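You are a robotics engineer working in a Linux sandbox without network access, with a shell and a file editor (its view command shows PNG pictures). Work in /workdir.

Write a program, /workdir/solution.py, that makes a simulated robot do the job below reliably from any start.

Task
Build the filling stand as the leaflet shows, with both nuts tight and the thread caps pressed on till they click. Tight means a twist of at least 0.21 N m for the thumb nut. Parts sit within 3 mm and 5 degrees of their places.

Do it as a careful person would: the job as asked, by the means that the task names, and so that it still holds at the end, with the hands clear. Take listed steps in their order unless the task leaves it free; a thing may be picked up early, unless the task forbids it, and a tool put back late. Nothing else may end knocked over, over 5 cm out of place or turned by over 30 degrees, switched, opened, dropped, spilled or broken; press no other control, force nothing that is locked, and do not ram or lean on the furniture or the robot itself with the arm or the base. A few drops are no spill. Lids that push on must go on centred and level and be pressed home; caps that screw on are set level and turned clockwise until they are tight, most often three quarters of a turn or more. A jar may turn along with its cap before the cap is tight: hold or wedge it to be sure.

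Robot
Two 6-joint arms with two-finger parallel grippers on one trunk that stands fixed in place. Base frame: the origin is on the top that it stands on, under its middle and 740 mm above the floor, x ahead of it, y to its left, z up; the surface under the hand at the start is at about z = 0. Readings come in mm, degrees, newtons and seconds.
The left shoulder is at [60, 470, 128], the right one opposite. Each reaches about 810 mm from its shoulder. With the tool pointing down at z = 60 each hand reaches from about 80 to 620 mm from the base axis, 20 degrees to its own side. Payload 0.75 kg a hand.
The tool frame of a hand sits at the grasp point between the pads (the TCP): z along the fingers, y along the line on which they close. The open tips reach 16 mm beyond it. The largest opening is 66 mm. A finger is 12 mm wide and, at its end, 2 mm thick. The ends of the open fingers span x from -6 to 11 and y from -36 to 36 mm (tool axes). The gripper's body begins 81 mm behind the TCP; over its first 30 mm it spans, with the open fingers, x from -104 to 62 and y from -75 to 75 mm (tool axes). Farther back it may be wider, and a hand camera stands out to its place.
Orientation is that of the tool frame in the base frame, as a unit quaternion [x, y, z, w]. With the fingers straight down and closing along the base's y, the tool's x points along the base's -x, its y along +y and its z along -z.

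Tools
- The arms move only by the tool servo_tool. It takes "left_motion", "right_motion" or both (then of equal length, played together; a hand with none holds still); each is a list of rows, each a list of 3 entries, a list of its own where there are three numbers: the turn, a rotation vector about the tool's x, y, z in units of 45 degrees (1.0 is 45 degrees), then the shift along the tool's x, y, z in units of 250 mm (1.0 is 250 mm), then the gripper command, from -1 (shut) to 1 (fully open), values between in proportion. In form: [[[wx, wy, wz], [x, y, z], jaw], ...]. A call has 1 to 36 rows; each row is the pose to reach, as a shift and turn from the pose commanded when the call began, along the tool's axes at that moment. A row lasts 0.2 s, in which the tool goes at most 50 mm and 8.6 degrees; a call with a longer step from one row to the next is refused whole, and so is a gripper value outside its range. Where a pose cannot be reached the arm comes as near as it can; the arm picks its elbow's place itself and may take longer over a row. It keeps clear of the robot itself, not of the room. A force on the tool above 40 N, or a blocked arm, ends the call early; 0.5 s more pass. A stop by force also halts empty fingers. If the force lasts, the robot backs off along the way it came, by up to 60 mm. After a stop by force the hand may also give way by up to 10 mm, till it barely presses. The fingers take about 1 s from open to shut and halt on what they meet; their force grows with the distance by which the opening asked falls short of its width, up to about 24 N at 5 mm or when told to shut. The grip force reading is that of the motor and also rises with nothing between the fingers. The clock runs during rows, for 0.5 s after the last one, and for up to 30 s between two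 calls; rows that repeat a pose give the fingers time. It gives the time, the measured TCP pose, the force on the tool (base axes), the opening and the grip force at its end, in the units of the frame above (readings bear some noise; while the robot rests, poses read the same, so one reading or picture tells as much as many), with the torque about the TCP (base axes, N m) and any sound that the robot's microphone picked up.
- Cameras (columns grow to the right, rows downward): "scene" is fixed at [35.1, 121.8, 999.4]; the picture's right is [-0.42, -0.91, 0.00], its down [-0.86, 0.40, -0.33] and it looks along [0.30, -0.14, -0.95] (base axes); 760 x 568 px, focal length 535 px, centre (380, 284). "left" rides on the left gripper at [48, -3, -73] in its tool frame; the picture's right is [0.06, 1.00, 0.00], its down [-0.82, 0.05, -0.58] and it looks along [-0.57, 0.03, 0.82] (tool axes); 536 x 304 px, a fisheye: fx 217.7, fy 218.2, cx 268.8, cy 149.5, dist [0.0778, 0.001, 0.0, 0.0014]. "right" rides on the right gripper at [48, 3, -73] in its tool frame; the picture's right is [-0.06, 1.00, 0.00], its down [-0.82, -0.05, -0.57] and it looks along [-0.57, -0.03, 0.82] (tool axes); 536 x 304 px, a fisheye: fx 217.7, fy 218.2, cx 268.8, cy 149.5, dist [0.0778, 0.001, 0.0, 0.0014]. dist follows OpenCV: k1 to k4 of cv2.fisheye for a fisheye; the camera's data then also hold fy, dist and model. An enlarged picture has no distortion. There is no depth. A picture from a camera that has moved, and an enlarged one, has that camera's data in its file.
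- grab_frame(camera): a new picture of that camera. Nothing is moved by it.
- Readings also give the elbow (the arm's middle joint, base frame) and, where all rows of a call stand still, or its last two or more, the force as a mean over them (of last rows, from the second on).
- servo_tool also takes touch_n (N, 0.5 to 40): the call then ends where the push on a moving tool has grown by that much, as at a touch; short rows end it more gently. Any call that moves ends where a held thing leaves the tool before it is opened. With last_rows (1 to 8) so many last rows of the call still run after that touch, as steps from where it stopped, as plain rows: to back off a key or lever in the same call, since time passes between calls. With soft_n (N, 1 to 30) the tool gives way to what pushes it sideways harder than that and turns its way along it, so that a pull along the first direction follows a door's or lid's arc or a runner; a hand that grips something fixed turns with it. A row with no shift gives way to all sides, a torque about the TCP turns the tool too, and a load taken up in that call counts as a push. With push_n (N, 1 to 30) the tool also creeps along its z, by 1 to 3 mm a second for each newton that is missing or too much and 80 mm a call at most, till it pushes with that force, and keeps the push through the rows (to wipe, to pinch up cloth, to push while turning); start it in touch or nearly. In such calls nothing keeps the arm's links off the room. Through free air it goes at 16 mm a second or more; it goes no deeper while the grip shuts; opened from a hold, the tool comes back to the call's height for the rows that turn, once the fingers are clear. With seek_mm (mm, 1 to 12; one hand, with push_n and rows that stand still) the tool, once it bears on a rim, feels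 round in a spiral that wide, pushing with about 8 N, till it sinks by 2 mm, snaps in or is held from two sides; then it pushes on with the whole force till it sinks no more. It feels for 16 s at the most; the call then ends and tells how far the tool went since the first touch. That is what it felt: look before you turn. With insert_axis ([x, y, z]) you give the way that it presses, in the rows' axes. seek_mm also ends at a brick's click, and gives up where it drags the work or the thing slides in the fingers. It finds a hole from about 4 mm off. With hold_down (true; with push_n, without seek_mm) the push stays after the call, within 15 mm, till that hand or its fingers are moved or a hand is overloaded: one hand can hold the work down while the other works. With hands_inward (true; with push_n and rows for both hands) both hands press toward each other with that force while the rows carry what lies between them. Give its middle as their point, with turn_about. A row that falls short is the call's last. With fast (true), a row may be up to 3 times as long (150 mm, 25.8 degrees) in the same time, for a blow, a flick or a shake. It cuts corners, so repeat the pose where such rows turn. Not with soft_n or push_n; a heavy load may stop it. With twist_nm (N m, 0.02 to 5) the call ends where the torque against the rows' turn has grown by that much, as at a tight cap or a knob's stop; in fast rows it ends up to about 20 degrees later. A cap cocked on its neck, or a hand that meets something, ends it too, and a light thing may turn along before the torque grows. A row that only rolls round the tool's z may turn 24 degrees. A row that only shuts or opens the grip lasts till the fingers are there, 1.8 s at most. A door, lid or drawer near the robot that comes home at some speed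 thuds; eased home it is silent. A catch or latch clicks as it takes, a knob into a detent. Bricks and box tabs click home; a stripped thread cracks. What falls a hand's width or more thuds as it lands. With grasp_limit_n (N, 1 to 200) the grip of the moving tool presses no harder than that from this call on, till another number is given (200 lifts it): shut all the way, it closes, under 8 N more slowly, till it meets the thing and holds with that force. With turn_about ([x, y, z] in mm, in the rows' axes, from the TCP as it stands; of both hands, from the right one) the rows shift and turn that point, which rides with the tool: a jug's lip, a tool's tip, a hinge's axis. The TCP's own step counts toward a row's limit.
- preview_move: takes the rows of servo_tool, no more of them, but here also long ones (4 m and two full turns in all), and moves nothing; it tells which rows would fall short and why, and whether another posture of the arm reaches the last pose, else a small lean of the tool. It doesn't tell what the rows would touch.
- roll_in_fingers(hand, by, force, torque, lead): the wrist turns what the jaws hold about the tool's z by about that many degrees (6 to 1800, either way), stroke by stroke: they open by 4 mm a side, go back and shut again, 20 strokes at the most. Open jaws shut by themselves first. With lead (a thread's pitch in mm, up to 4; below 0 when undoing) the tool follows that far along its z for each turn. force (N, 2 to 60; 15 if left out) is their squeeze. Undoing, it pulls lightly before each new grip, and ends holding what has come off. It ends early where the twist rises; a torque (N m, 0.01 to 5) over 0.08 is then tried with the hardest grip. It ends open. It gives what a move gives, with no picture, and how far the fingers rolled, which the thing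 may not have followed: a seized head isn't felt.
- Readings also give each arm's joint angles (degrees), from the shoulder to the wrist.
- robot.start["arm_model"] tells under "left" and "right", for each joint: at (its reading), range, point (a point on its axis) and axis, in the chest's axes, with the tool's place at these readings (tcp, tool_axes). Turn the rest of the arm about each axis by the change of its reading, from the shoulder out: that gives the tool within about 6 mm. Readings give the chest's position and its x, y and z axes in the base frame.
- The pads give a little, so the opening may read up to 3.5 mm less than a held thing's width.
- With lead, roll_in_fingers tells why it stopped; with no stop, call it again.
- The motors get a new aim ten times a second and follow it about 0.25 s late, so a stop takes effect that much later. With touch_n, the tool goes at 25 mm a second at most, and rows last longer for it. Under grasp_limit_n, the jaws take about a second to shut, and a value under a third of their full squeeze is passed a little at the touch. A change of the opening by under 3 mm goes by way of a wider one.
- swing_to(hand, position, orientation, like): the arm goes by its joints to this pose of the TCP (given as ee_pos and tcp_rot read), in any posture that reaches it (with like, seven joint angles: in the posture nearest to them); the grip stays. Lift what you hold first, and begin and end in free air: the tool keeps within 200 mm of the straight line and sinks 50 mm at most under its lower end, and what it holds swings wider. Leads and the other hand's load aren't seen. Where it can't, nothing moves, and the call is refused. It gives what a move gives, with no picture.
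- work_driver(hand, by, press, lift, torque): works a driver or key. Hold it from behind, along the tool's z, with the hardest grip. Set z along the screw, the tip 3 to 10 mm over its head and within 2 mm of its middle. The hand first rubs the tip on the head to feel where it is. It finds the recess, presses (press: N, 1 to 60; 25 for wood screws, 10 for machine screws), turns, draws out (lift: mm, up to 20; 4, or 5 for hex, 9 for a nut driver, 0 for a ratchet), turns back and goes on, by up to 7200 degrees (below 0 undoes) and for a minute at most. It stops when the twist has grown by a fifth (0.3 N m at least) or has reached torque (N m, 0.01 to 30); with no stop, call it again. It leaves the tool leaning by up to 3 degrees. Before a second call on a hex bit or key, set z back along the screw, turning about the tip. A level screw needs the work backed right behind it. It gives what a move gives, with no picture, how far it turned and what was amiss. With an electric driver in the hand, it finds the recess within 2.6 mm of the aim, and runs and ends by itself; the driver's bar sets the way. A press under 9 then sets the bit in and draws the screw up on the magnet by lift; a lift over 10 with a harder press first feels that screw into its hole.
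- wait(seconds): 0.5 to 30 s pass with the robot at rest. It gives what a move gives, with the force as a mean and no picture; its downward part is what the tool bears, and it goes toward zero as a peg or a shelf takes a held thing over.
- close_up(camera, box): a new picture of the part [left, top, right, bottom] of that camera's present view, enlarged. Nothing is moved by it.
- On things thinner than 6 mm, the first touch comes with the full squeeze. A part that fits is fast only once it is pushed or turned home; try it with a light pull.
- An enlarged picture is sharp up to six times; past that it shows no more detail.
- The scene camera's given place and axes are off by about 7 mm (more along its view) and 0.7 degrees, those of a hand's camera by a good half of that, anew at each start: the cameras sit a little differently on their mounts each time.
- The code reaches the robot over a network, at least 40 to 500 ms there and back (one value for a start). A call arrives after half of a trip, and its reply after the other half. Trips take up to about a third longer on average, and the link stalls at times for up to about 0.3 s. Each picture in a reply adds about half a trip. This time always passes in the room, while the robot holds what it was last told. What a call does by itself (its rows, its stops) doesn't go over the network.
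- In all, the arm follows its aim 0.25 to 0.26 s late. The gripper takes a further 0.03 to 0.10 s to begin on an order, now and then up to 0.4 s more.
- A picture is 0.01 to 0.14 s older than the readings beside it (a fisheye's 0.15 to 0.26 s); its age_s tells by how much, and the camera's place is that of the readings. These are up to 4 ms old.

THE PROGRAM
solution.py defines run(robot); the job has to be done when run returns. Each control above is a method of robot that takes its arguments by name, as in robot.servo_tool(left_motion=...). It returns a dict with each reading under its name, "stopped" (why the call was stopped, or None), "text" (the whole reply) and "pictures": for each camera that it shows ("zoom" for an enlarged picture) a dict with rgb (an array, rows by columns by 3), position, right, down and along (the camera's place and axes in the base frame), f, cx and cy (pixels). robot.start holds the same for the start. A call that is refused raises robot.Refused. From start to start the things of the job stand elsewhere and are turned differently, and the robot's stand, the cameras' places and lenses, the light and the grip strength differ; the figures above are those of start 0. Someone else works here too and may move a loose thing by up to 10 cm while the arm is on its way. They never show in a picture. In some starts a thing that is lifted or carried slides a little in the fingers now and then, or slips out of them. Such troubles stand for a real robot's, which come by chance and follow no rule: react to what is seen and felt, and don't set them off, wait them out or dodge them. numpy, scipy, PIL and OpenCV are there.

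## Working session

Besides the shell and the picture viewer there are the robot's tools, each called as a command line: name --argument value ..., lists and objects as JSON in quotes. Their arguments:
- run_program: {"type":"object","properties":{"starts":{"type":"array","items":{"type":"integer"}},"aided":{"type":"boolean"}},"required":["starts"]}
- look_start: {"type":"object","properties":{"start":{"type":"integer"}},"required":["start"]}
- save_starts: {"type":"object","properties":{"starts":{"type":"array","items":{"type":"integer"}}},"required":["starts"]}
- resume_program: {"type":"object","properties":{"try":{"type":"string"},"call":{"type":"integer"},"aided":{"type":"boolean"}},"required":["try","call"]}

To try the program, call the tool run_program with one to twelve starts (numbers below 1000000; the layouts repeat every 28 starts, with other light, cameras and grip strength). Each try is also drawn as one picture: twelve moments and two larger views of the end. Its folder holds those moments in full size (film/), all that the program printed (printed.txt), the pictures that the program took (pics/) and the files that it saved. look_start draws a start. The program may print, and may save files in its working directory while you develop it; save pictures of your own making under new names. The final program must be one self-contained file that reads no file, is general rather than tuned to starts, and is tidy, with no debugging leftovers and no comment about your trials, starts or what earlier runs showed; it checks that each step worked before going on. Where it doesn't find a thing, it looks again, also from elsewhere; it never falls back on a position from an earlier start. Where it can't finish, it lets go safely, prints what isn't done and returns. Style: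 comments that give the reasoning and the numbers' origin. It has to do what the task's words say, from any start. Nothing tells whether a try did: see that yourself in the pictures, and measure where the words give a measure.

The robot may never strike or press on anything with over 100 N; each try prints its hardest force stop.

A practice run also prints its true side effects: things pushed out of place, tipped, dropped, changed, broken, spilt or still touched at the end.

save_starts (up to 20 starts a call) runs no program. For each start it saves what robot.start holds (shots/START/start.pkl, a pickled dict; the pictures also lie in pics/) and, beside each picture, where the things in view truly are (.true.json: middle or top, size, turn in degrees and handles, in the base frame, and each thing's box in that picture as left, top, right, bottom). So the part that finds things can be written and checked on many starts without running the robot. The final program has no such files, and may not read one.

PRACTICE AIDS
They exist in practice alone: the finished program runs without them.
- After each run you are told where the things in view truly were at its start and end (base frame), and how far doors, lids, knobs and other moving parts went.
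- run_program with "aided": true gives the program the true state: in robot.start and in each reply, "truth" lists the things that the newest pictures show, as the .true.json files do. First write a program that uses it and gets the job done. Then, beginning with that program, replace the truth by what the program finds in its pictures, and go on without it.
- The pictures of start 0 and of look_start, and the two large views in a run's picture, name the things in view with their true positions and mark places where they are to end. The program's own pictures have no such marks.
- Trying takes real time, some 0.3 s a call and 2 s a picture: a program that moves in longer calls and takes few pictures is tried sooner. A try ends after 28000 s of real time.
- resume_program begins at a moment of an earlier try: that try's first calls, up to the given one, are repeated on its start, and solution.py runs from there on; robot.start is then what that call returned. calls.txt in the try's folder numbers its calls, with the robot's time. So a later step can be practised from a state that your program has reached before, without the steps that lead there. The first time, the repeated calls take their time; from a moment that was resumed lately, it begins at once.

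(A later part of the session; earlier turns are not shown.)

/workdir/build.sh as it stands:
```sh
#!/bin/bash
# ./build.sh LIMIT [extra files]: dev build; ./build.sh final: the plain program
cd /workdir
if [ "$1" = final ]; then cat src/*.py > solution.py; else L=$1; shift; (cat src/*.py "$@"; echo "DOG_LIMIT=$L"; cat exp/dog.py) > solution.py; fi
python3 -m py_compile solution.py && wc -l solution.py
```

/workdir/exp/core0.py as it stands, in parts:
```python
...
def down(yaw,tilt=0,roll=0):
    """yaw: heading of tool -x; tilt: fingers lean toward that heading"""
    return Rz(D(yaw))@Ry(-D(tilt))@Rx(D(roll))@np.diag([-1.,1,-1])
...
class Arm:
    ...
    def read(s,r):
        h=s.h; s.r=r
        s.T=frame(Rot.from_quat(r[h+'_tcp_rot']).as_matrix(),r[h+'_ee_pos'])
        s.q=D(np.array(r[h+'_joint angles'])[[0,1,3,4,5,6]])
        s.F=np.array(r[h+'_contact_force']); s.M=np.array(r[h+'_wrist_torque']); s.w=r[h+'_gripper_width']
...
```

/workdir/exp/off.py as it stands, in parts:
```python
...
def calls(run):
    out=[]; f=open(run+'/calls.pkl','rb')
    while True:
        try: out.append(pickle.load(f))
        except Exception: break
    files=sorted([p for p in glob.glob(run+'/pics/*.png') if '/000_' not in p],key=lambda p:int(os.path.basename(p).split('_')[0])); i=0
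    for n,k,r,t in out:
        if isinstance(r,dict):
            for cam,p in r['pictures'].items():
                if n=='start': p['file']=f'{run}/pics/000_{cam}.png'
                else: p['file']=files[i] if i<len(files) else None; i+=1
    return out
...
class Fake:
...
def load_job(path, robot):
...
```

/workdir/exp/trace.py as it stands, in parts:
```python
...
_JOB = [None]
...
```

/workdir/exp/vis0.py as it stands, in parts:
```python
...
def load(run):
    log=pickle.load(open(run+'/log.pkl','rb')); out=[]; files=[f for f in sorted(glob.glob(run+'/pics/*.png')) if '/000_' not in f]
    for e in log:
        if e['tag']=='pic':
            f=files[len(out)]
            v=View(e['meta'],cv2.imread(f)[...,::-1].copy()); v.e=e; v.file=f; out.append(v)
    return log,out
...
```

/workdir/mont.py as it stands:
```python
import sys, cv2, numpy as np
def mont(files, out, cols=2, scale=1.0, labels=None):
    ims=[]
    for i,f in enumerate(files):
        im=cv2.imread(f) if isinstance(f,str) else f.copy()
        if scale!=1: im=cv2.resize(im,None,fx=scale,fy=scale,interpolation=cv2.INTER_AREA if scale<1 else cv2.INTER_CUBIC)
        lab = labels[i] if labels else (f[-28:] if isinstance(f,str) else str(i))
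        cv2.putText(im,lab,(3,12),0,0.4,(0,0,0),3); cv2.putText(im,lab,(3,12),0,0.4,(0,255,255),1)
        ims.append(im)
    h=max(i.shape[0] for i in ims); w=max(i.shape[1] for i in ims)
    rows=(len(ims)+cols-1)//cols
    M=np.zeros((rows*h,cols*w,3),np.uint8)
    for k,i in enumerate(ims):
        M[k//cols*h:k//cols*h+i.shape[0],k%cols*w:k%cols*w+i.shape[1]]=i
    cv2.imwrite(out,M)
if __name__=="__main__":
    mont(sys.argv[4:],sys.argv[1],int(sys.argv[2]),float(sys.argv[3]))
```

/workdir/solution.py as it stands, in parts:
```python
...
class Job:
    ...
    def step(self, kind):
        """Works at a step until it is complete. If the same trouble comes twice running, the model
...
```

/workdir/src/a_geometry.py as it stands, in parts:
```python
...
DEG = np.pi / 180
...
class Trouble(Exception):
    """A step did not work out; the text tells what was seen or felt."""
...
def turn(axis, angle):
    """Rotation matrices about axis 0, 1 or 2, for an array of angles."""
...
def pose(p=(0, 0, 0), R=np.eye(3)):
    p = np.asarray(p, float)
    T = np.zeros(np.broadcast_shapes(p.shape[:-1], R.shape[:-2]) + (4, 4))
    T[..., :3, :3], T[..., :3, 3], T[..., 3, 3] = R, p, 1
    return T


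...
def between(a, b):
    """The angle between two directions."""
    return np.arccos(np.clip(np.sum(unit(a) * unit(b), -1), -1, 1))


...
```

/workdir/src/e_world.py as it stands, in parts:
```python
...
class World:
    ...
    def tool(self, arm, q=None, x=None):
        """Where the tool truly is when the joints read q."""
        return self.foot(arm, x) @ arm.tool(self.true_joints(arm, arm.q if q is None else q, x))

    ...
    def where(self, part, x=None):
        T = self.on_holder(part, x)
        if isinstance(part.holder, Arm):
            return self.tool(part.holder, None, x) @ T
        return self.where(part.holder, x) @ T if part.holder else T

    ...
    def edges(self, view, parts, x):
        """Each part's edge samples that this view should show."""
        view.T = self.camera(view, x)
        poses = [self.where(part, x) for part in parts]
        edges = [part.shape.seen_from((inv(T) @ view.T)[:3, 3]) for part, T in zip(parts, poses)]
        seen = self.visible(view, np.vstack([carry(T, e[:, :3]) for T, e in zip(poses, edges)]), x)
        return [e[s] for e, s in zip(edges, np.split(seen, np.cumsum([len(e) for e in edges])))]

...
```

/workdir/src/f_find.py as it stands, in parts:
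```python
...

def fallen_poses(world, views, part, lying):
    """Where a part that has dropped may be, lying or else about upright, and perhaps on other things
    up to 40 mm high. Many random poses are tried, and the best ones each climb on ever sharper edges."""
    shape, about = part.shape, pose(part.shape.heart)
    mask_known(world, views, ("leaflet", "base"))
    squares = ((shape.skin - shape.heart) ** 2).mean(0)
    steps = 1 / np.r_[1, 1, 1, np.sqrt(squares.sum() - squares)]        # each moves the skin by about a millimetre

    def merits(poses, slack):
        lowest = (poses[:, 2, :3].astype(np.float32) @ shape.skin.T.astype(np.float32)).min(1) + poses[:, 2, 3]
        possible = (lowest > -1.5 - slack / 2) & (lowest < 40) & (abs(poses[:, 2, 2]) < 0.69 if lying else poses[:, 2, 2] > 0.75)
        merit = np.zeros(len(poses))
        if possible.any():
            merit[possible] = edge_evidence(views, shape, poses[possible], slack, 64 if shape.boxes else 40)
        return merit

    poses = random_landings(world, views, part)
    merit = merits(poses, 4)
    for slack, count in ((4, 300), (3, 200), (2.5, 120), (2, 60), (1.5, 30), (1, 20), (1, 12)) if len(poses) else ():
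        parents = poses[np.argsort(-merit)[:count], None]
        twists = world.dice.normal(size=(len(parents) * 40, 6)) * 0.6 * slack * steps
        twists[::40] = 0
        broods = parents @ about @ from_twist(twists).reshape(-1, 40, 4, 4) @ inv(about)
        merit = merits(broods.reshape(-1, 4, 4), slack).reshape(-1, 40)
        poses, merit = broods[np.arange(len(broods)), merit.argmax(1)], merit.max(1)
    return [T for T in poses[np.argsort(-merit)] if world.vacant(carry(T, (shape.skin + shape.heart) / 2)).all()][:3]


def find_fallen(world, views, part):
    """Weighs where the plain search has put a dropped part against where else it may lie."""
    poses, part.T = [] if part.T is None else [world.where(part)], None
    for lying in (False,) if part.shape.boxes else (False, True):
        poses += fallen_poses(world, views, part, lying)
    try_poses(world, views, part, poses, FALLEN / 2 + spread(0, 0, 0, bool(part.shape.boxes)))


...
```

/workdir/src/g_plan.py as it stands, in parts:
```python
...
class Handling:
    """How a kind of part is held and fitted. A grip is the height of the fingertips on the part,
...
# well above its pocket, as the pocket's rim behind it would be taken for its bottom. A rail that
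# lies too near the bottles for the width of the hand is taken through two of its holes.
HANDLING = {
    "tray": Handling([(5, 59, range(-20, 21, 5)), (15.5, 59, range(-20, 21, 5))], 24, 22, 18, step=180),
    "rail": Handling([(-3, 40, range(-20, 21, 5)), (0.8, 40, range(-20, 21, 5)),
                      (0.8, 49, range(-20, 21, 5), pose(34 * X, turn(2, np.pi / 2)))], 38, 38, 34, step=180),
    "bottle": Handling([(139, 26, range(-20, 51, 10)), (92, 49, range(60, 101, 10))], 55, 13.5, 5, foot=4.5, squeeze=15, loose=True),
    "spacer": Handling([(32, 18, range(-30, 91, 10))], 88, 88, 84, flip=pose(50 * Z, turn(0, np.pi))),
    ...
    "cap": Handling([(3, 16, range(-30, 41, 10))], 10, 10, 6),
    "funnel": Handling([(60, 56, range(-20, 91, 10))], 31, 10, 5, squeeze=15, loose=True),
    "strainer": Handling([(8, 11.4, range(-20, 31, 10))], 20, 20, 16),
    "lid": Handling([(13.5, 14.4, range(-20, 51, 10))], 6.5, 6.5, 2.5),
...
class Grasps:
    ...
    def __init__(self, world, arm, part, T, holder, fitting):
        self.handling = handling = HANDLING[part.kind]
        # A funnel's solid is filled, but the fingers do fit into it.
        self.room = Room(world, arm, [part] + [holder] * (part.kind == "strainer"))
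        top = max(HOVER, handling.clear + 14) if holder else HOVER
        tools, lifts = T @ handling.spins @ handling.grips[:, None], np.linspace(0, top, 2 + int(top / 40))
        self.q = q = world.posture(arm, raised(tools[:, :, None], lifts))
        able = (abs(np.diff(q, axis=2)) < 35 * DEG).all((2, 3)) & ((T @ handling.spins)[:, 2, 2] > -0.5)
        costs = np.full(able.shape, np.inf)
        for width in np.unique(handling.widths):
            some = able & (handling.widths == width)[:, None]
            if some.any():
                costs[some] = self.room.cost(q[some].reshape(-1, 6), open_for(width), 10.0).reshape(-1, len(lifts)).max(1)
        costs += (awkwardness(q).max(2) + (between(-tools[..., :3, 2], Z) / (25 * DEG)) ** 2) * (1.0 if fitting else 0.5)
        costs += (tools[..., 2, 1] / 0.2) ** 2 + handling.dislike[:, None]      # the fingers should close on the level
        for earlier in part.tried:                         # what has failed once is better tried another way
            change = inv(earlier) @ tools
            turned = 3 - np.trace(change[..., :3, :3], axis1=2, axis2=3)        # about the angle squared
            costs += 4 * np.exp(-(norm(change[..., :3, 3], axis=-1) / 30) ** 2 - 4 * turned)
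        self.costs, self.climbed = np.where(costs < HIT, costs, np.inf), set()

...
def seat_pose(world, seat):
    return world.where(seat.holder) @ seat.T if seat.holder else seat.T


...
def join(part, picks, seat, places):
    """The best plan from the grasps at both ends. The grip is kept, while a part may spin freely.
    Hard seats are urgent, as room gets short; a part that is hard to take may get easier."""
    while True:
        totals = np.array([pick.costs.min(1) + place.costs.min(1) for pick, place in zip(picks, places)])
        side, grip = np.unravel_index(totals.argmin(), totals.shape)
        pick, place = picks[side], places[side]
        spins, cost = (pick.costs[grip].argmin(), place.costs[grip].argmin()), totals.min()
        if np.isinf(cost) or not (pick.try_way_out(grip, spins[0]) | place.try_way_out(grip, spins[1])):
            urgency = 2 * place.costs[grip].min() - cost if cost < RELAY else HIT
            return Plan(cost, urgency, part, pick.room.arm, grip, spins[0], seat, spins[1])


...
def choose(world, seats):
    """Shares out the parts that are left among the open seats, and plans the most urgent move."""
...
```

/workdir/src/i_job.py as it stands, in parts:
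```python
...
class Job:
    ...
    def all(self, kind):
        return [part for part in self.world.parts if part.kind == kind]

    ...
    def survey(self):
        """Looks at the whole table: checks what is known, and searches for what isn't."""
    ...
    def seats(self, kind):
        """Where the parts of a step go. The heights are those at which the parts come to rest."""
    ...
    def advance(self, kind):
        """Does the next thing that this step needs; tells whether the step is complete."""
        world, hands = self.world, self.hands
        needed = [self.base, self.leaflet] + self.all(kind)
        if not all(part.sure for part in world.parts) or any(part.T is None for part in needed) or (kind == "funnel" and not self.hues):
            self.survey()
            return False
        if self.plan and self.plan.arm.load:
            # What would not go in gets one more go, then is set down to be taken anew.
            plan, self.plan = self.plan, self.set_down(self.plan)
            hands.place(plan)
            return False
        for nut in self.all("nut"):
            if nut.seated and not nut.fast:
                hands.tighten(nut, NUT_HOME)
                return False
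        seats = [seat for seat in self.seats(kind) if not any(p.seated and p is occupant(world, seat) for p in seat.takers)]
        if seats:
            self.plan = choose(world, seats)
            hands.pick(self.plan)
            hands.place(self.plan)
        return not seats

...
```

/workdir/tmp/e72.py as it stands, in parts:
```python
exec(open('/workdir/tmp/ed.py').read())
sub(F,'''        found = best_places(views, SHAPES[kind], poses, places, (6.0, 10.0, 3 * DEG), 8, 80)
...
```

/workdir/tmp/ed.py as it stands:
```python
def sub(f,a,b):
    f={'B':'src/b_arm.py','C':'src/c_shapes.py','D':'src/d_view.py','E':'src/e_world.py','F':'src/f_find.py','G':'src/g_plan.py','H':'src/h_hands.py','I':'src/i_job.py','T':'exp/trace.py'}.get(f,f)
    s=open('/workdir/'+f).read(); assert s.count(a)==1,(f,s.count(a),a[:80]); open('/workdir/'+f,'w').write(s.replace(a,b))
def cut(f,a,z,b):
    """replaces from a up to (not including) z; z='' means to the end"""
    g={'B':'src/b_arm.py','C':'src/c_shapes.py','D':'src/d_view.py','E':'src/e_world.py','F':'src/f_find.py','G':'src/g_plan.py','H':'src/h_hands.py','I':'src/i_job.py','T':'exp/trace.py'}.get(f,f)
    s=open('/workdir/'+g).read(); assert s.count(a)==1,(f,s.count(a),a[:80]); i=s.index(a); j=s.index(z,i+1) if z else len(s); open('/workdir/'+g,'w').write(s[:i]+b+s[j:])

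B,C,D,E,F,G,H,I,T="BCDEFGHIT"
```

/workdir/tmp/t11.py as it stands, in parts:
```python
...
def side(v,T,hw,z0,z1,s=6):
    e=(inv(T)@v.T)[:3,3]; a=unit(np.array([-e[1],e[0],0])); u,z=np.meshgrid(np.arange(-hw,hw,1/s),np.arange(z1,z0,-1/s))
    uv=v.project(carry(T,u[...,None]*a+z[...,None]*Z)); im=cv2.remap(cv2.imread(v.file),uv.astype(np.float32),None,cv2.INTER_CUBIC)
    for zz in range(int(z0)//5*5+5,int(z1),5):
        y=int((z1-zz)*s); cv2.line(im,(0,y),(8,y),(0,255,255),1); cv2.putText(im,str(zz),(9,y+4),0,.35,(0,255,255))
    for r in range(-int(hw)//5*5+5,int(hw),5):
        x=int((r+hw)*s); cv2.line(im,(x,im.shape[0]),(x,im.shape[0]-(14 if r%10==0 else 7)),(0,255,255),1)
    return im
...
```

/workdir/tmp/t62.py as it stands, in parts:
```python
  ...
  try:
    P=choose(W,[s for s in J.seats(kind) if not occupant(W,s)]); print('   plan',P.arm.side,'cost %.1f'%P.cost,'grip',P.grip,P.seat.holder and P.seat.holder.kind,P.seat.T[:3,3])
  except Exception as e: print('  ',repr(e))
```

```bash
cd /workdir; ls exp; cat exp/resume*.py 2>/dev/null | head -40; cat exp/dog.py; sed -n 96,135p src/c_shapes.py; cat tmp/t60.py; grep -n "def pointing_down" -A6 src/a_geometry.py
```

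```text
core0.py
dog.py
drop.py
drop2.py
e1.py
e2.py
e3.py
e4.py
e5.py
e6.py
mock.py
off.py
replay.py
trace.py
vis0.py


# ---- development only: bounds the real time of a try and logs every call ----
import signal as _signal, time as _time, pickle as _pickle
class _Late(BaseException):
    pass
def _slim(r):
    r = dict(r)
    r['pictures'] = {k: {a: b for a, b in v.items() if a != 'rgb'} for k, v in (r.get('pictures') or {}).items()}
    return r
class _Guard:
    def __init__(self, robot, limit):
        self.__dict__.update(inner=robot, end=_time.time() + limit, start=robot.start, Refused=robot.Refused, out=open('calls.pkl', 'wb'))
        _pickle.dump(('start', {}, _slim(robot.start), _time.time()), self.out)
    def __getattr__(self, name):
        f = getattr(self.inner, name)
        def call(**k):
            if _time.time() > self.end:
                raise _Late('real-time limit of the development build')
            _signal.alarm(600)
            COUNT[0] += 1
            try:
                r = f(**k)
            except self.Refused as e:
                _pickle.dump((name, k, str(e), _time.time()), self.out); self.out.flush()
                raise
            _pickle.dump((name, k, _slim(r), _time.time()), self.out); self.out.flush()
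            return r
        return call
COUNT = [0]
_run = run
def run(robot):
    def late(*a):
        raise _Late('no progress for 600 s')
    _signal.signal(_signal.SIGALRM, late)
    _signal.alarm(600)
    t0 = _time.time()
    try:
        _run(_Guard(robot, DOG_LIMIT))
    except _Late as e:
        print('WATCHDOG', e)
    except Exception as e:
        import traceback
        open('crash.txt', 'w').write(traceback.format_exc()); print('CRASH', repr(e)[:150])
    finally:
        _signal.alarm(0)
        import resource
        print('real %.0f s, cpu %.0f s, %d calls, %d MB' % (_time.time() - t0, _time.process_time(), COUNT[0], resource.getrusage(0).ru_maxrss / 1000))
        return edges


# Sizes of the parts, measured in enlarged pictures from many sides.
POSTS, PINS, POCKETS = (-128.0, 128.0), (-104.0, 104.0), (-68.0, 0.0, 68.0)
PLATE, PIN_TOP, SHOULDER, STUD_TOP = 14.0, 38.0, 133.5, 221.3
SHAPES = {
    "leaflet": Shape(boxes=[((-210, 210), (0, 3), (0, 320))], behind=[((-205, 205), (3, 170), (0, 300))]),
    "base": Shape(
        rings=[(r, z, x) for x in POSTS for r, z in ((8, PLATE), (8, SHOULDER), (3.5, STUD_TOP))],
        cones=[(r, z0, r, z1, x) for x in POSTS for r, z0, z1 in ((8, PLATE, SHOULDER), (4, SHOULDER, STUD_TOP))]
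        + [(3, PLATE, 3, PIN_TOP - 4, x) for x in PINS],
        boxes=[((-150, 150), (-45, 45), (0, PLATE))]),
    "tray": Shape(rings=[(25.4, 22, x) for x in POCKETS] + [(3.5, 22, x) for x in PINS],
                  boxes=[((-113, 113), (-29.5, 29.5), (0, 22))]),
    "rail": Shape(rings=[(12.1, 8, x) for x in POCKETS] + [(4.5, 8, x) for x in POSTS],
                  boxes=[((-145, 145), (-20, 20), (0, 8))]),
    "bottle": Shape(rings=[(12.6, 128.5), (15.8, 134.5), (13.3, 152.5)], folds=[(24, 1, -90, 0), (23.7, 113, 0, 35)],
                    cones=[(24, 0, 24, 113), (23.7, 113, 14, 129), (13.2, 134.5, 13.2, 154)]),
    "spacer": Shape(rings=[(9, 0), (9, 50), (4.75, 50)], cones=[(9, 0, 9, 50)]),
    "nut": Shape(rings=[(4.5, 0), (8, 0), (13.9, 6), (13.9, 16), (4.5, 16)], cones=[(8, 0, 8, 6), (13.9, 6, 13.9, 16)]),
    "cap": Shape(rings=[(8, 0), (8, 12)], cones=[(8, 0, 8, 12)]),
    "funnel": Shape(rings=[(5, 0), (16.3, 31), (28, 53), (28, 78), (25, 78)],
                    cones=[(5, 0, 6.5, 19), (10.8, 22, 10.8, 31), (16.3, 31, 16.3, 33), (14, 33, 28, 53), (28, 53, 28, 78)],
                    mouth=24.5),
    "strainer": Shape(rings=[(24.3, 0), (24.3, 8.5), (5.6, 18)], cones=[(24.3, 0, 24.3, 8.5), (5.7, 8.5, 5.7, 18)]),
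    "lid": Shape(rings=[(21, 0), (24, 0), (29, 6), (29, 9), (7.2, 9), (7.2, 25.5)],
                 cones=[(24, 0, 24, 6), (29, 6, 29, 9), (7.2, 9, 7.2, 25.5)]),
}

# The gripper in tool axes, from side views. A finger is a wedge: its y counts from half the
# opening, and its inner face slants away from the other finger.
FINGER = np.array([[x, y, z] for z, xs, ys in ((16, (-3.5, 9.5), (0, 2)), (-28, (-21, 19), (5, 24)),
                                               (-46, (-29, 25), (7, 28)), (-72, (-21, 19), (7, 28)))
                   for x in xs for y in ys], float)
FINGERS = {side: Solid(FINGER * [1, side, 1]) for side in (1, -1)}
HAND_SOLIDS = [block((-25, 25), (-75, 75), (-100, -72)), block((-104, 30), (-28, 28), (-135, -88)),
               block((-30, 30), (-32, 32), (-225, -100))]
FOREARM_SOLID = block((-35, 35), (-40, 40), (-30, FOREARM))
UPPER_ARM_SOLID = block((-35, 85), (-50, 50), (0, 330))
# planner on parts that lie at random free places: RUN STATE KIND COUNT [x y heading]
exec(open('/workdir/exp/off.py').read())
run,kind,count='runs/'+sys.argv[1],sys.argv[2],int(sys.argv[3]); C=calls(run)
state=sorted(f for f in os.listdir(run+'/states') if kind in f)[0]; dice=np.random.default_rng(1); bad=0
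for n in range(count):
    J=load_job(f'{run}/states/{state}',Fake(C[0][2])); W=J.world; part=J.all(kind)[n%2]; part.T=None
    for a in W.arms: a.q=W.posture(a,pose([230,530*a.out,330],pointing_down(10*DEG*a.out)))
    while True:
        p=np.array([[dice.uniform(60,560),dice.uniform(-520,250 if kind!='bottle' else -50),dice.uniform(0,6.28)]])
        if kind=='funnel': p[0,1]=dice.uniform(-100,270)
        if len(sys.argv)>4: p=np.array([[float(sys.argv[4]),float(sys.argv[5]),n*2*np.pi/count]])
        T=resting(kind,p)[0]; pts=carry(T,part.shape.skin)
        solids=W.solids(W.placed())+[(pose(),s) for s in FIXTURES]
        if len(sys.argv)>4 or min(min(s.distance(carry(inv(A),pts)).min() for A,s in solids),W.from_clutter(pts).min())>4: break
    W.put(part,T,FALLEN); seats=[s._replace(takers=[part]) for s in J.seats(kind) if part in s.takers][-1:] if n%4<2 else [s._replace(takers=[part]) for s in J.seats(kind) if part in s.takers][:1]
    o=[]; t0=time.process_time()
    for leg in range(5):
        try: plan=choose(W,seats)
        except Trouble as e: o.append('FAIL'); break
        seat=plan.seat; h=HANDLING[kind]; a=plan.arm; q0=a.q; g=h.grips[plan.grip]
        tag='%s%.0f/%.0f'%(a.side[0],plan.cost,between(-g[:3,2],Z)/DEG)+('' if seat.holder else '->%s%s'%(np.int_(seat.T[:2,3]),'lying' if seat.T[2,2]<.9 else ''))
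        try:
            a.opening=a.width=open_for(h.widths[plan.grip])
            a.q=route(W,a,W.posture(a,raised(W.where(part)@h.spins[plan.pick_spin]@g,HOVER)))[-1]
            W.put(part,inv(g),STANDING,a); a.load=part; a.opening=0; a.width=h.widths[plan.grip]
            r=route(W,a,W.posture(a,raised(seat_pose(W,seat)@h.spins[plan.place_spin]@g,h.clear+14 if seat.holder else HOVER)))
        except Trouble as e: tag+=' NOWAY'
        o.append(tag); a.q=q0; a.load=None; W.put(part,seat.T,STANDING,seat.holder)
        if seat.holder: break
    else: o.append('FAIL loop')
    bad+=any('FAIL' in t or 'NOWAY' in t for t in o)
    print(np.int_(p[0]/[1,1,DEG]),', '.join(o),'cpu %.0f'%(time.process_time()-t0),flush=True)
print('bad',bad,'of',count)
81:def pointing_down(heading, lean=0.0, roll=0.0):
82-    """Tool axes: the camera looks toward the heading, and the fingers lean that way."""
83-    return turn(2, heading) @ turn(1, -np.asarray(lean)) @ turn(0, roll) @ np.diag([-1.0, 1, -1])
```

```bash
cd /workdir; export OMP_NUM_THREADS=1; cp -r src tmp/src_022; cat > tmp/e73.py <<'EOF'
exec(open('/workdir/tmp/ed.py').read())
sub(F,'''def fallen_poses(world, views, part, lying):
    """Where a part that has dropped may be, lying or else about upright, and perhaps on other things
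    up to 40 mm high. Many random poses are tried, and the best ones each climb on ever sharper edges."""
''','''def fallen_poses(world, views, part, tilt):
    """Where a part that has dropped may be, tilted by about so many degrees, and perhaps on other things
    up to 40 mm high. Many random poses are tried, and the best ones each climb on ever sharper edges."""
''')
sub(F,'''(lowest < 40) & (abs(poses[:, 2, 2]) < 0.69 if lying else poses[:, 2, 2] > 0.75)''','''(lowest < 40) & (abs(between(poses[:, :3, 2], Z) / DEG - tilt) < 42)''')
sub(F,'''    for lying in (False,) if part.shape.boxes else (False, True):
        poses += fallen_poses(world, views, part, lying)
''','''    for tilt in (0,) if part.shape.boxes else (0, 90, 180) if part.kind == "funnel" else (0, 90):
        poses += fallen_poses(world, views, part, tilt)
''')
sub(G,'''# lies too near the bottles for the width of the hand is taken through two of its holes.
''','''# lies too near the bottles for the width of the hand is taken through two of its holes, and
# a funnel that stands on its mouth is taken by the spout, to be laid down.
''')
sub(G,'''    "funnel": Handling([(60, 56, range(-20, 91, 10))], 31, 10, 5, squeeze=15, loose=True),
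''','''    "funnel": Handling([(60, 56, range(-20, 91, 10)), (-21, 12, range(40, 91, 10), pose(R=turn(0, np.pi)))],
                       31, 10, 5, squeeze=15, loose=True),
''')
sub(G,'''((T @ handling.spins)[:, 2, 2] > -0.5)''','''((T @ handling.spins)[:, 2, 2] > T[2, 2] - 1)''')
sub(I,'''            self.survey()
            return False
        if self.plan''','''            self.survey()
            if missing := [part.kind for part in needed if part.T is None]:
                raise Trouble(f"a {missing[0]} is not to be seen")
            return False
        if self.plan''')
EOF
python3 tmp/e73.py; sed -i "s/P.seat.T\[:3,3\])/P.seat.T[:3,3],P.seat.T[:3,2])/" tmp/t62.py; time python3 tmp/t62.py 022_start49 383 funnel 022_start49 419 funnel 022_start49 456 funnel
```

```text
   try [142.  92.  39.] tilt 0 [0.97 0.94 0.95 0.83 0.72 0.77]
   try [174. 243.  39.] tilt 0 [0.93 0.69 0.84 0.72 0.78]
   try [508. -29.  21.] tilt 65 [0.31 0.34 0.39 0.24 0.14 0.11]
   try [508. -50.  21.] tilt 65 [0.24 0.2  0.27 0.16 0.22 0.22]
   try [496. -22.  21.] tilt 65 [0.3  0.13 0.38 0.24 0.15 0.36]
   try [496. -57.  21.] tilt 65 [0.31 0.21 0.16 0.13 0.27 0.34]
   try [515. -17.  21.] tilt 65 [0.27 0.21 0.14 0.07 0.1  0.13]
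   try [478. -41.  38.] tilt 8 [0.41 0.07 0.14 0.19 0.14 0.1 ]
   try [478. -41.  39.] tilt 9 [0.38 0.13 0.14 0.18 0.12 0.09]
   try [478. -42.  37.] tilt 9 [0.42 0.06 0.13 0.17 0.12 0.11]
   try [474. -54.  44.] tilt 131 [0.27 0.35 0.32 0.15 0.19 0.15]
   try [474. -54.  45.] tilt 132 [0.22 0.25 0.31 0.15 0.17 0.13]
   try [474. -55.  45.] tilt 131 [0.26 0.32 0.29 0.15 0.16 0.16]
   try [494. -39.  39.] tilt 178 [0.8  0.81 0.94 0.76 0.72 0.66]
   try [494. -39.  39.] tilt 178 [0.8  0.8  0.92 0.73 0.71 0.69]
   try [495. -39.  40.] tilt 179 [0.86 0.83 0.89 0.82 0.77 0.82]
runs/022_start49 0385_funnel.pkl 19 t 11 missing []
   true {((495.0, -35.0, 39.0), 180), ((173.0, 246.0, 39.0), 0), ((141.0, 96.0, 39.0), 0)}
   funnel [142.3  92.2  39. ] tilt 0
   funnel [495.  -39.2  39. ] tilt 179
   funnel [174.7 243.   39.7] tilt 0
   plan right cost 29.4 grip 16 None [ 186.42 -214.76    4.6 ] [-0.16  0.89  0.42]
   try [142.  92.  39.] tilt 0 [0.97 0.94 0.99 0.73 0.72 0.75]
   try [175. 243.  39.] tilt 0 [0.93 0.86 0.96 0.84 0.74]
   try [505. -31.  21.] tilt 65 [0.32 0.28 0.24 0.32 0.22 0.39]
   try [508. -50.  21.] tilt 65 [0.27 0.24 0.19 0.31 0.14 0.27]
   try [517. -38.  21.] tilt 65 [0.34 0.16 0.26 0.21 0.19 0.26]
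   try [510. -17.  21.] tilt 65 [0.25 0.21 0.32 0.24 0.06 0.25]
   try [489. -19.  21.] tilt 65 [0.28 0.15 0.25 0.22 0.18 0.17]
   try [482. -57.  21.] tilt 65 [0.23 0.2  0.27 0.2  0.16 0.16]
   try [490. -35.  31.] tilt 42 [0.26 0.19 0.09 0.2  0.09 0.19]
   try [476. -46.  37.] tilt 4 [0.41 0.16 0.12 0.17 0.12 0.15]
   try [474. -45.  38.] tilt 2 [0.37 0.12 0.13 0.11 0.09 0.14]
   try [474. -55.  44.] tilt 131 [0.26 0.18 0.24 0.39 0.18 0.23]
   try [474. -55.  44.] tilt 131 [0.33 0.33 0.16 0.35 0.16 0.35]
   try [473. -56.  45.] tilt 131 [0.24 0.29 0.2  0.32 0.17 0.32]
   try [494. -40.  42.] tilt 178 [0.79 0.78 0.73 0.76 0.65 0.76]
   try [495. -40.  39.] tilt 177 [0.79 0.81 0.77 0.77 0.73 0.77]
   try [495. -40.  41.] tilt 177 [0.81 0.8  0.76 0.74 0.64 0.77]
runs/022_start49 0419_funnel.pkl 20 t 12 missing []
   true {((495.0, -35.0, 39.0), 180), ((173.0, 246.0, 39.0), 0), ((141.0, 96.0, 39.0), 0)}
   funnel [142.3  92.3  39.1] tilt 0
   funnel [494.4 -39.5  39.8] tilt 178
   funnel [174.6 243.1  39.7] tilt 0
   plan right cost 27.6 grip 16 None [ 186.42 -214.76    4.6 ] [-0.16  0.89  0.42]
   try [142.  92.  39.] tilt 0 [0.97 0.94 0.9  0.81 0.74 0.83]
   try [175. 243.  39.] tilt 0 [0.92 0.72 0.96 0.85 0.73 0.79]
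   try [508. -29.  21.] tilt 65 [0.32 0.22 0.33 0.27 0.21 0.13]
   try [510. -47.  21.] tilt 65 [0.28 0.19 0.24 0.24 0.21 0.24]
   try [496. -54.  21.] tilt 65 [0.37 0.2  0.18 0.26 0.38 0.2 ]
   try [496. -22.  21.] tilt 65 [0.19 0.22 0.36 0.32 0.17 0.31]
   try [512. -17.  21.] tilt 65 [0.22 0.2  0.15 0.15 0.13 0.17]
   try [476. -41.  37.] tilt 7 [0.36 0.16 0.19 0.11 0.11 0.07]
   try [476. -41.  37.] tilt 7 [0.39 0.14 0.18 0.13 0.11 0.09]
   try [476. -42.  38.] tilt 7 [0.43 0.13 0.19 0.17 0.13 0.09]
   try [472. -53.  45.] tilt 132 [0.34 0.35 0.27 0.26 0.18 0.13]
   try [472. -50.  44.] tilt 131 [0.38 0.31 0.38 0.15 0.27 0.1 ]
   try [471. -50.  44.] tilt 130 [0.27 0.28 0.21 0.21 0.24 0.15]
   try [495. -39.  39.] tilt 177 [0.79 0.8  0.94 0.72 0.76 0.74]
   try [495. -39.  40.] tilt 178 [0.82 0.81 0.93 0.65 0.76 0.73]
   try [495. -39.  39.] tilt 179 [0.81 0.81 0.92 0.75 0.79 0.74]
runs/022_start49 0456_funnel.pkl 19 t 11 missing []
   true {((495.0, -35.0, 39.0), 180), ((173.0, 246.0, 39.0), 0), ((141.0, 96.0, 39.0), 0)}
   funnel [142.3  92.2  39. ] tilt 0
   funnel [494.6 -39.4  39.3] tilt 178
   funnel [174.5 243.   39.7] tilt 0
   plan right cost 25.9 grip 16 None [ 186.42 -214.76    4.6 ] [-0.16  0.89  0.42]
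real	0m43.741s
user	0m43.270s
sys	0m0.496s
```

```bash
cd /workdir; export OMP_NUM_THREADS=1; sed -i "s/T=resting(kind,p)\[0\]; pts/T=pose([*p[0,:2],78],turn(0,np.pi)) if os.environ.get('INV') else resting(kind,p)[0]; pts/" tmp/t60.py; (timeout 100 python3 tmp/t60.py 017_start38 funnel 14 > tmp/o1.txt 2>&1 &) ; INV=1 timeout 100 python3 tmp/t60.py 017_start38 funnel 12; sleep 1; echo; cat tmp/o1.txt; cat exp/replay.py | head -40
```

```text
[315 251  51] r23/110->[ 187 -134]lying, r2/30 cpu 2
[127  -2  73] r22/110->[ 187 -134]lying, r2/30 cpu 2
[140 -57 185] r22/100->[ 165 -194]lying, r2/20 cpu 2
[ 79 -76 165] r22/100->[ 165 -194]lying, r2/20 cpu 2
[133 191 245] r22/110->[ 187 -134]lying, r2/30 cpu 2
[155 -69  68] r22/110->[ 187 -134]lying, r2/30 cpu 2
[197 166 232] r23/110->[ 187 -134]lying, r2/30 cpu 2
[507 -90 212] r24/110->[ 187 -134]lying, r2/30 cpu 2
[188 -52 251] r22/100->[ 165 -194]lying, r2/20 cpu 2
[545 180 284] l25/110->[ 170 -126]lying, r6/40 cpu 2
[ 98 -50  76] r22/110->[ 187 -134]lying, r2/30 cpu 2
[313 184 106] l24/100->[ 170 -126]lying, r6/40 cpu 2
bad 0 of 12

[127  -2  73] r4/50 cpu 0
[140 -57 185] r5/40 cpu 0
[371 239 220] l6/60 cpu 0
[ 79 -76 165] r8/80->[ 165 -194]lying, r2/20 cpu 2
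[133 191 245] r4/40 cpu 0
[155 -69  68] r3/40 cpu 0
[197 166 232] r3/30 cpu 0
[507 -90 212] r4/40 cpu 0
[390 -21 276] r8/30 cpu 0
[247 -33 248] r7/30 cpu 0
[188 -52 251] r6/40 cpu 0
[545 180 284] l9/60 cpu 0
[ 98 -50  76] r5/40 cpu 0
[313 184 106] l6/50 cpu 0
bad 0 of 14
# replays the logged replies of a try to the built solution.py (smoke test): RUN
import sys,os,runpy,pickle,glob,cv2,shutil
src=open('/workdir/exp/off.py').read(); exec(src[src.index('def calls'):src.index('class Fake')])
C=calls(os.path.abspath(sys.argv[1])); shutil.rmtree('/tmp/rp',ignore_errors=True); os.makedirs('/tmp/rp'); os.chdir('/tmp/rp')
def full(r):
    r=dict(r); r['pictures']={k:dict(p,rgb=rgb(p)) if p.get('file') else p for k,p in r['pictures'].items()}; return r
class R:
    class Refused(Exception): pass
    start=full(C[0][2]); i=0
    def __getattr__(s,n):
        def f(**k):
            R.i+=1
            if R.i>=len(C) or C[R.i][0]!=n: raise SystemExit('diverged or ended at %d: %s'%(R.i,n))
            if isinstance(C[R.i][2],str): raise R.Refused(C[R.i][2])
            return full(C[R.i][2])
        return f
runpy.run_path('/workdir/solution.py')['run'](R())
```

```bash
cd /workdir; export OMP_NUM_THREADS=1; sed -n '383,388p' runs/022_start49/calls.txt | cut -c1-150; cat > tmp/t65.py <<'EOF'
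exec(open('/workdir/exp/off.py').read())
run='runs/022_start47'; C=calls(run)
J=load_job(run+'/states/0298_rail.pkl',Fake(C[0][2])); W=J.world; a=J.arms[0]
for i in range(299,308):
    n,k,r,t=C[i]
    a.read(r); T=W.tool(a)
    print(i,n,len(k.get('right_motion',[])),T[:3,3].round(),'yaw',np.round(np.arctan2(T[1,0],T[0,0])/DEG),(a.q/DEG).round(),r['stopped'],[(x['centre'],x['yaw'],x['tilt']) for x in r.get('truth') or [] if 'rail' in x['name']],[p['file'] for p in r['pictures'].values()])
EOF
python3 tmp/t65.py; python3 - <<'EOF'
import cv2,glob
f=sorted(glob.glob('/workdir/runs/022_start47/film/*'))[-1]; im=cv2.imread(f); print(im.shape)
im=cv2.imread('/workdir/runs/022_start47/film.png'); print(im.shape)
h=im.shape[0]; cv2.imwrite('/workdir/tmp/v47.png',im[int(h*0.55):])
EOF
```

```text
383 707.3 s swing_to
384 708.3 s servo_tool
385 711.2 s servo_tool
386 716.7 s servo_tool
387 716.8 s grab_frame
388 717.0 s close_up
299 servo_tool 0 [ 229. -530.  330.] yaw 170.0 [-18. -30.  98.  -3. 113.  -7.] None [([439.0, -102.0, 4.0], -97.0, 0)] []
300 servo_tool 23 [438. -98.  64.] yaw -97.0 [ 43.  34.  72.   4.  68. -42.] None [([439.0, -102.0, 4.0], -97.0, 0)] []
(400, 640, 3)
(1000, 1280, 3)Traceback (most recent call last):
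  File "/workdir/tmp/t65.py", line 6, in <module>
    a.read(r); T=W.tool(a)
    ~~~~~~^^^
  File "/workdir/src/b_arm.py", line 72, in read
    q = np.delete(get("joint angles"), 2) * DEG
                  ~~~^^^^^^^^^^^^^^^^
  File "/workdir/src/b_arm.py", line 71, in <lambda>
    get = lambda name: np.array(reply[f"{self.side}_{name}"], float)
                                ~~~~~^^^^^^^^^^^^^^^^^^^^^^^
KeyError: 'right_joint angles'
```

View /workdir/tmp/v47.png

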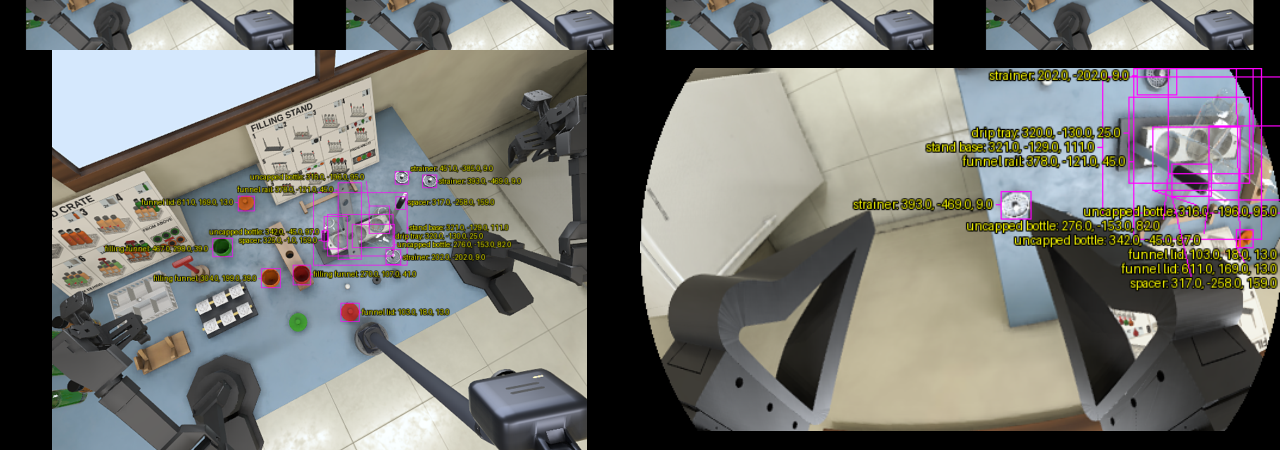

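```bash
cd /workdir; export OMP_NUM_THREADS=1; sed -i "s/    a.read(r); T=W.tool(a)/    if 'right_joint angles' in r: a.read(r)\n    T=W.tool(a)/" tmp/t65.py; python3 tmp/t65.py; cat > tmp/t66.py <<'EOF'
# how much tray and rail turn between pick and place, in saved states
exec(open('/workdir/exp/off.py').read())
for run in sorted(glob.glob('runs/01[78]_*')+glob.glob('runs/02[12]_*')):
  C0=pickle.load(open(run+'/calls.pkl','rb')); o=[]
  for kind in ('tray','rail'):
    st=sorted(f for f in os.listdir(run+'/states') if kind in f)
    for s in st[:6]:
      try:
        J=load_job(f'{run}/states/{s}',Fake(C0[2])); W=J.world; p=J.all(kind)[0]
        if p.T is None or p.holder or not p.sure or J.base.T is None: continue
        P=choose(W,J.seats(kind)); h=HANDLING[kind]
        a=W.where(p)@h.spins[P.pick_spin]; b=seat_pose(W,P.seat)@h.spins[P.place_spin]
        o.append('%s %s%.1f turn %.0f'%(kind,P.arm.side[0],P.cost,between(a[:3,0],b[:3,0])/DEG))
      except Exception as e: o.append(kind+' '+repr(e)[:20])
  print(run,o)
EOF
python3 tmp/t66.py
```

```text
299 servo_tool 0 [ 229. -530.  330.] yaw 170.0 [-18. -30.  98.  -3. 113.  -7.] None [([439.0, -102.0, 4.0], -97.0, 0)] []
300 servo_tool 23 [438. -98.  64.] yaw -97.0 [ 43.  34.  72.   4.  68. -42.] None [([439.0, -102.0, 4.0], -97.0, 0)] []
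301 close_up 0 [438. -98.  64.] yaw -97.0 [ 43.  34.  72.   4.  68. -42.] None [([439.0, -102.0, 4.0], -97.0, 0)] ['runs/022_start47/pics/341_zoom.png']
302 servo_tool 8 [439. -98.  19.] yaw -97.0 [ 43.  37.  76.   4.  61. -43.] None [([439.0, -102.0, 4.0], -97.0, 0)] []
303 servo_tool 1 [438. -98.  19.] yaw -97.0 [ 43.  37.  75.   4.  62. -43.] None [([438.0, -103.0, 4.0], -97.0, 0)] []
304 servo_tool 8 [437. -99.  73.] yaw -96.0 [ 43.  34.  71.   4.  71. -42.] None [([436.0, -103.0, 59.0], -96.0, 1)] []
305 servo_tool 36 [ 373. -109.  249.] yaw 167.0 [ 50.  29.  45.  -4. 109.  64.] stopped in row 25 (right hand): the held thing left the tool; the commanded pose is now the measured one [([378.0, -121.0, 45.0], 160.0, 142)] []
306 swing_to 0 [ 373. -109.  249.] yaw 168.0 [ 50.  29.  45.  -4. 109.  63.] None [([378.0, -121.0, 45.0], 160.0, 142)] []
307 servo_tool 1 [ 373. -109.  249.] yaw 167.0 [ 50.  29.  45.  -4. 109.  64.] None [([378.0, -121.0, 45.0], 160.0, 142)] []
runs/017_start35 ['tray r2.4 turn 0', 'rail r8.6 turn 180']
runs/017_start37 ['tray r2.4 turn 0', 'rail r9.6 turn 5']
runs/017_start38 ['tray r2.4 turn 2', 'rail r8.9 turn 1']
runs/017_start39 ['tray r2.4 turn 13', 'rail r7.3 turn 171']
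runs/017_start40 ['tray r2.4 turn 0', 'tray r16.4 turn 179', 'tray r15.2 turn 180']
runs/017_start41 ['tray r2.3 turn 0', 'tray r2.6 turn 180', 'rail r15.1 turn 1']
runs/017_start42 ['tray r2.4 turn 2', 'rail r9.4 turn 2']
runs/017_start44 ['tray r2.3 turn 7', 'rail r12.1 turn 4']
runs/017_start45 ['tray r2.5 turn 3', 'rail r8.3 turn 1']
runs/017_start46 ['tray r2.4 turn 1', 'rail r10.0 turn 2']
runs/018_start0 []
runs/018_start1 []
runs/018_start2 []
runs/018_start3 []
runs/018_start4 []
runs/018_start6 []
runs/018_start7 []
runs/018_start8 []
runs/021_start28 ['tray r2.4 turn 3', 'tray r5.8 turn 0', 'rail r8.3 turn 177', 'rail r16.3 turn 177']
runs/021_start30 ['tray r2.5 turn 2', 'tray r3.4 turn 1', 'rail r11.8 turn 177', 'rail r7.9 turn 177']
runs/021_start31 ['tray r2.4 turn 1', 'tray r3.5 turn 1', 'rail r8.0 turn 1', 'rail r52.7 turn 2', 'rail r52.5 turn 2', 'rail r52.1 turn 2', 'rail r52.2 turn 2']
runs/021_start34 ['tray r2.4 turn 0', 'tray r6.3 turn 0', 'rail r14.2 turn 3', 'rail r11.8 turn 176']
runs/021_start36 ['tray r2.4 turn 0', 'tray r5.5 turn 5', 'rail r8.3 turn 1', "rail Trouble('no hand fin", "rail Trouble('no hand fin", "rail Trouble('no hand fin", "rail Trouble('no hand fin"]
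runs/021_start43 ['tray r2.4 turn 14', 'tray r2.3 turn 160', 'rail r14.8 turn 6', 'rail r0.8 turn 175']
runs/021_start47 ['tray r2.4 turn 3', 'tray r3.6 turn 1', 'rail r8.5 turn 1', 'rail r11.2 turn 179', "rail Trouble('no hand fin"]
runs/021_start49 ['tray r2.4 turn 0', 'tray r3.8 turn 0']
runs/022_start31 ['tray r2.4 turn 1', 'tray r7.3 turn 0', 'rail r9.0 turn 1', 'rail r12.1 turn 180']
runs/022_start36 ['tray r2.3 turn 0', 'tray r5.8 turn 10', 'rail r5.1 turn 179', 'rail r7.4 turn 0', 'rail r6.6 turn 10']
runs/022_start47 ['tray r2.4 turn 3', 'tray r3.4 turn 2', 'rail r8.7 turn 1', 'rail r10.9 turn 175', "rail Trouble('no hand fin"]
runs/022_start49 ['tray r2.4 turn 0', 'tray r3.4 turn 2', 'rail r13.9 turn 1', 'rail r10.8 turn 178']
```

```bash
cd /workdir; export OMP_NUM_THREADS=1; cat > tmp/e74.py <<'EOF'
exec(open('/workdir/tmp/ed.py').read())
sub(G,'''        self.handling = handling = HANDLING[part.kind]
''','''        self.handling = handling = HANDLING[part.kind]
        self.headings = (T @ handling.spins)[:, :3, 0]
''')
sub(G,'''    """The best plan from the grasps at both ends. The grip is kept, while a part may spin freely.
    Hard seats are urgent, as room gets short; a part that is hard to take may get easier."""
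    while True:
        totals = np.array([pick.costs.min(1) + place.costs.min(1) for pick, place in zip(picks, places)])
        side, grip = np.unravel_index(totals.argmin(), totals.shape)
        pick, place = picks[side], places[side]
        spins, cost = (pick.costs[grip].argmin(), place.costs[grip].argmin()), totals.min()
''','''    """The best plan from the grasps at both ends. The grip is kept, while a round part may spin freely;
    a long one sweeps so much room that it is swung round only for a clear gain.
    Hard seats are urgent, as room gets short; a part that is hard to take may get easier."""
    swings = 3.0 * bool(part.shape.boxes) * (1 - picks[0].headings @ places[0].headings.T)
    while True:
        totals = np.array([pick.costs[:, :, None] + place.costs[:, None] + swings for pick, place in zip(picks, places)])
        side, grip, *spins = np.unravel_index(totals.argmin(), totals.shape)
        pick, place, cost = picks[side], places[side], totals.min()
''')
EOF
python3 tmp/e74.py; sed -i "s/o.append('%s %s%.1f turn %.0f'%(kind,P.arm.side\[0\],P.cost,between(a\[:3,0\],b\[:3,0\])\/DEG))/g=h.grips[P.grip]; o.append('%s %s%.1f turn %.0f g%d cam%+.0f'%(kind,P.arm.side[0],P.cost,between(a[:3,0],b[:3,0])\/DEG,P.grip,(b@g)[1,0]))/" tmp/t66.py; python3 tmp/t66.py | grep -v "\[\]"
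```

```text
runs/017_start35 ['tray r2.4 turn 0 g6 cam-1', 'rail r8.7 turn 0 g7 cam-1']
runs/017_start37 ['tray r2.4 turn 0 g5 cam-1', 'rail r9.6 turn 5 g4 cam-1']
runs/017_start38 ['tray r2.4 turn 2 g6 cam-1', 'rail r8.9 turn 1 g6 cam-1']
runs/017_start39 ['tray r2.4 turn 13 g6 cam-1', 'rail r7.4 turn 9 g7 cam-1']
runs/017_start40 ['tray r2.4 turn 0 g6 cam-1', 'tray r17.3 turn 1 g4 cam+1', 'tray r15.2 turn 0 g6 cam+1']
runs/017_start41 ['tray r2.3 turn 0 g6 cam-1', 'tray r3.3 turn 0 g6 cam+1', 'rail r15.1 turn 1 g6 cam-1']
runs/017_start42 ['tray r2.4 turn 2 g6 cam-1', 'rail r9.4 turn 2 g4 cam-1']
runs/017_start44 ['tray r2.4 turn 7 g6 cam-1', 'rail r12.1 turn 4 g8 cam-1']
runs/017_start45 ['tray r2.5 turn 3 g6 cam-1', 'rail r8.3 turn 1 g5 cam-1']
runs/017_start46 ['tray r2.4 turn 1 g6 cam-1', 'rail r10.0 turn 2 g4 cam-1']
runs/021_start28 ['tray r2.4 turn 3 g6 cam-1', 'tray r5.8 turn 0 g6 cam+1', 'rail r8.6 turn 3 g5 cam-1', 'rail r17.6 turn 3 g7 cam-1']
runs/021_start30 ['tray r2.5 turn 2 g5 cam-1', 'tray r3.4 turn 1 g5 cam+1', 'rail r11.8 turn 3 g6 cam-1', 'rail r9.3 turn 3 g8 cam-1']
runs/021_start31 ['tray r2.4 turn 1 g6 cam-1', 'tray r3.5 turn 1 g5 cam+1', 'rail r8.0 turn 1 g5 cam-1', 'rail r52.7 turn 2 g21 cam-0', 'rail r52.5 turn 2 g21 cam-0', 'rail r52.1 turn 2 g21 cam-0', 'rail r52.2 turn 2 g21 cam-0']
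runs/021_start34 ['tray r2.4 turn 0 g6 cam-1', 'tray r6.3 turn 0 g6 cam+1', 'rail r14.2 turn 3 g4 cam-1', 'rail r12.6 turn 4 g13 cam+1']
runs/021_start36 ['tray r2.4 turn 0 g6 cam-1', 'tray r5.5 turn 5 g5 cam+1', 'rail r8.3 turn 1 g5 cam-1', "rail Trouble('no hand fin", "rail Trouble('no hand fin", "rail Trouble('no hand fin", "rail Trouble('no hand fin"]
runs/021_start43 ['tray r2.5 turn 14 g6 cam-1', 'tray r3.3 turn 20 g4 cam+1', 'rail r14.8 turn 6 g5 cam-1', 'rail r1.2 turn 5 g4 cam+1']
runs/021_start47 ['tray r2.4 turn 3 g6 cam-1', 'tray r3.6 turn 1 g5 cam+1', 'rail r8.5 turn 1 g7 cam-1', 'rail r11.5 turn 1 g11 cam+1', "rail Trouble('no hand fin"]
runs/021_start49 ['tray r2.4 turn 0 g6 cam-1', 'tray r3.8 turn 0 g6 cam+1']
runs/022_start31 ['tray r2.4 turn 1 g6 cam-1', 'tray r7.3 turn 0 g5 cam+1', 'rail r9.0 turn 1 g5 cam-1', 'rail r12.1 turn 0 g11 cam+1']
runs/022_start36 ['tray r2.3 turn 0 g6 cam-1', 'tray r5.8 turn 10 g4 cam+1', 'rail r5.2 turn 1 g6 cam-1', 'rail r7.4 turn 0 g5 cam-1', 'rail r6.7 turn 10 g3 cam-1']
runs/022_start47 ['tray r2.4 turn 3 g6 cam-1', 'tray r3.4 turn 2 g5 cam+1', 'rail r8.7 turn 1 g7 cam-1', 'rail r11.2 turn 5 g11 cam+1', "rail Trouble('no hand fin"]
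runs/022_start49 ['tray r2.4 turn 0 g6 cam-1', 'tray r3.4 turn 2 g5 cam+1', 'rail r13.9 turn 1 g4 cam-1', 'rail r11.1 turn 2 g11 cam+1']
```

```bash
cd /workdir; export OMP_NUM_THREADS=1; cat > tmp/mkresume.py <<'EOF'
import sys,pickle,zlib,base64
run,state,kind=sys.argv[1:4]
C0=pickle.load(open(f'runs/{run}/calls.pkl','rb'))[2]
pack=lambda b:base64.b64encode(zlib.compress(b,9)).decode()
open('exp/resume.py','w').write(f'''

# ---- development only: goes on from a saved state ----
import zlib as _z, base64 as _b
class _Proxy:
    def __init__(s, inner, start): s.inner, s.start = inner, start
    def __getattr__(s, n): return getattr(s.inner, n)
def run(robot):
    un = lambda t: _z.decompress(_b.b64decode(t))
    open('state.pkl', 'wb').write(un("{pack(open(f'runs/{run}/states/{state}.pkl','rb').read())}"))
    J = load_job('state.pkl', _Proxy(robot, _pk.loads(un("{pack(pickle.dumps(C0))}"))))
    _JOB[0] = J
    print(J.step("{kind}"))
''')
EOF
python3 tmp/mkresume.py 022_start49 0385_funnel funnel; ./build.sh final; python3 exp/mock.py runs/014_start2 0041_tray 2>&1 | tail -2; ./build.sh 600 exp/trace.py exp/resume.py; ls -la solution.py
```

```text
1943 solution.py
The filling stand is built.
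564 calls [None, None]
2125 solution.py
-rw-r--r-- 1 agent agent 433254 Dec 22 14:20 solution.py
```

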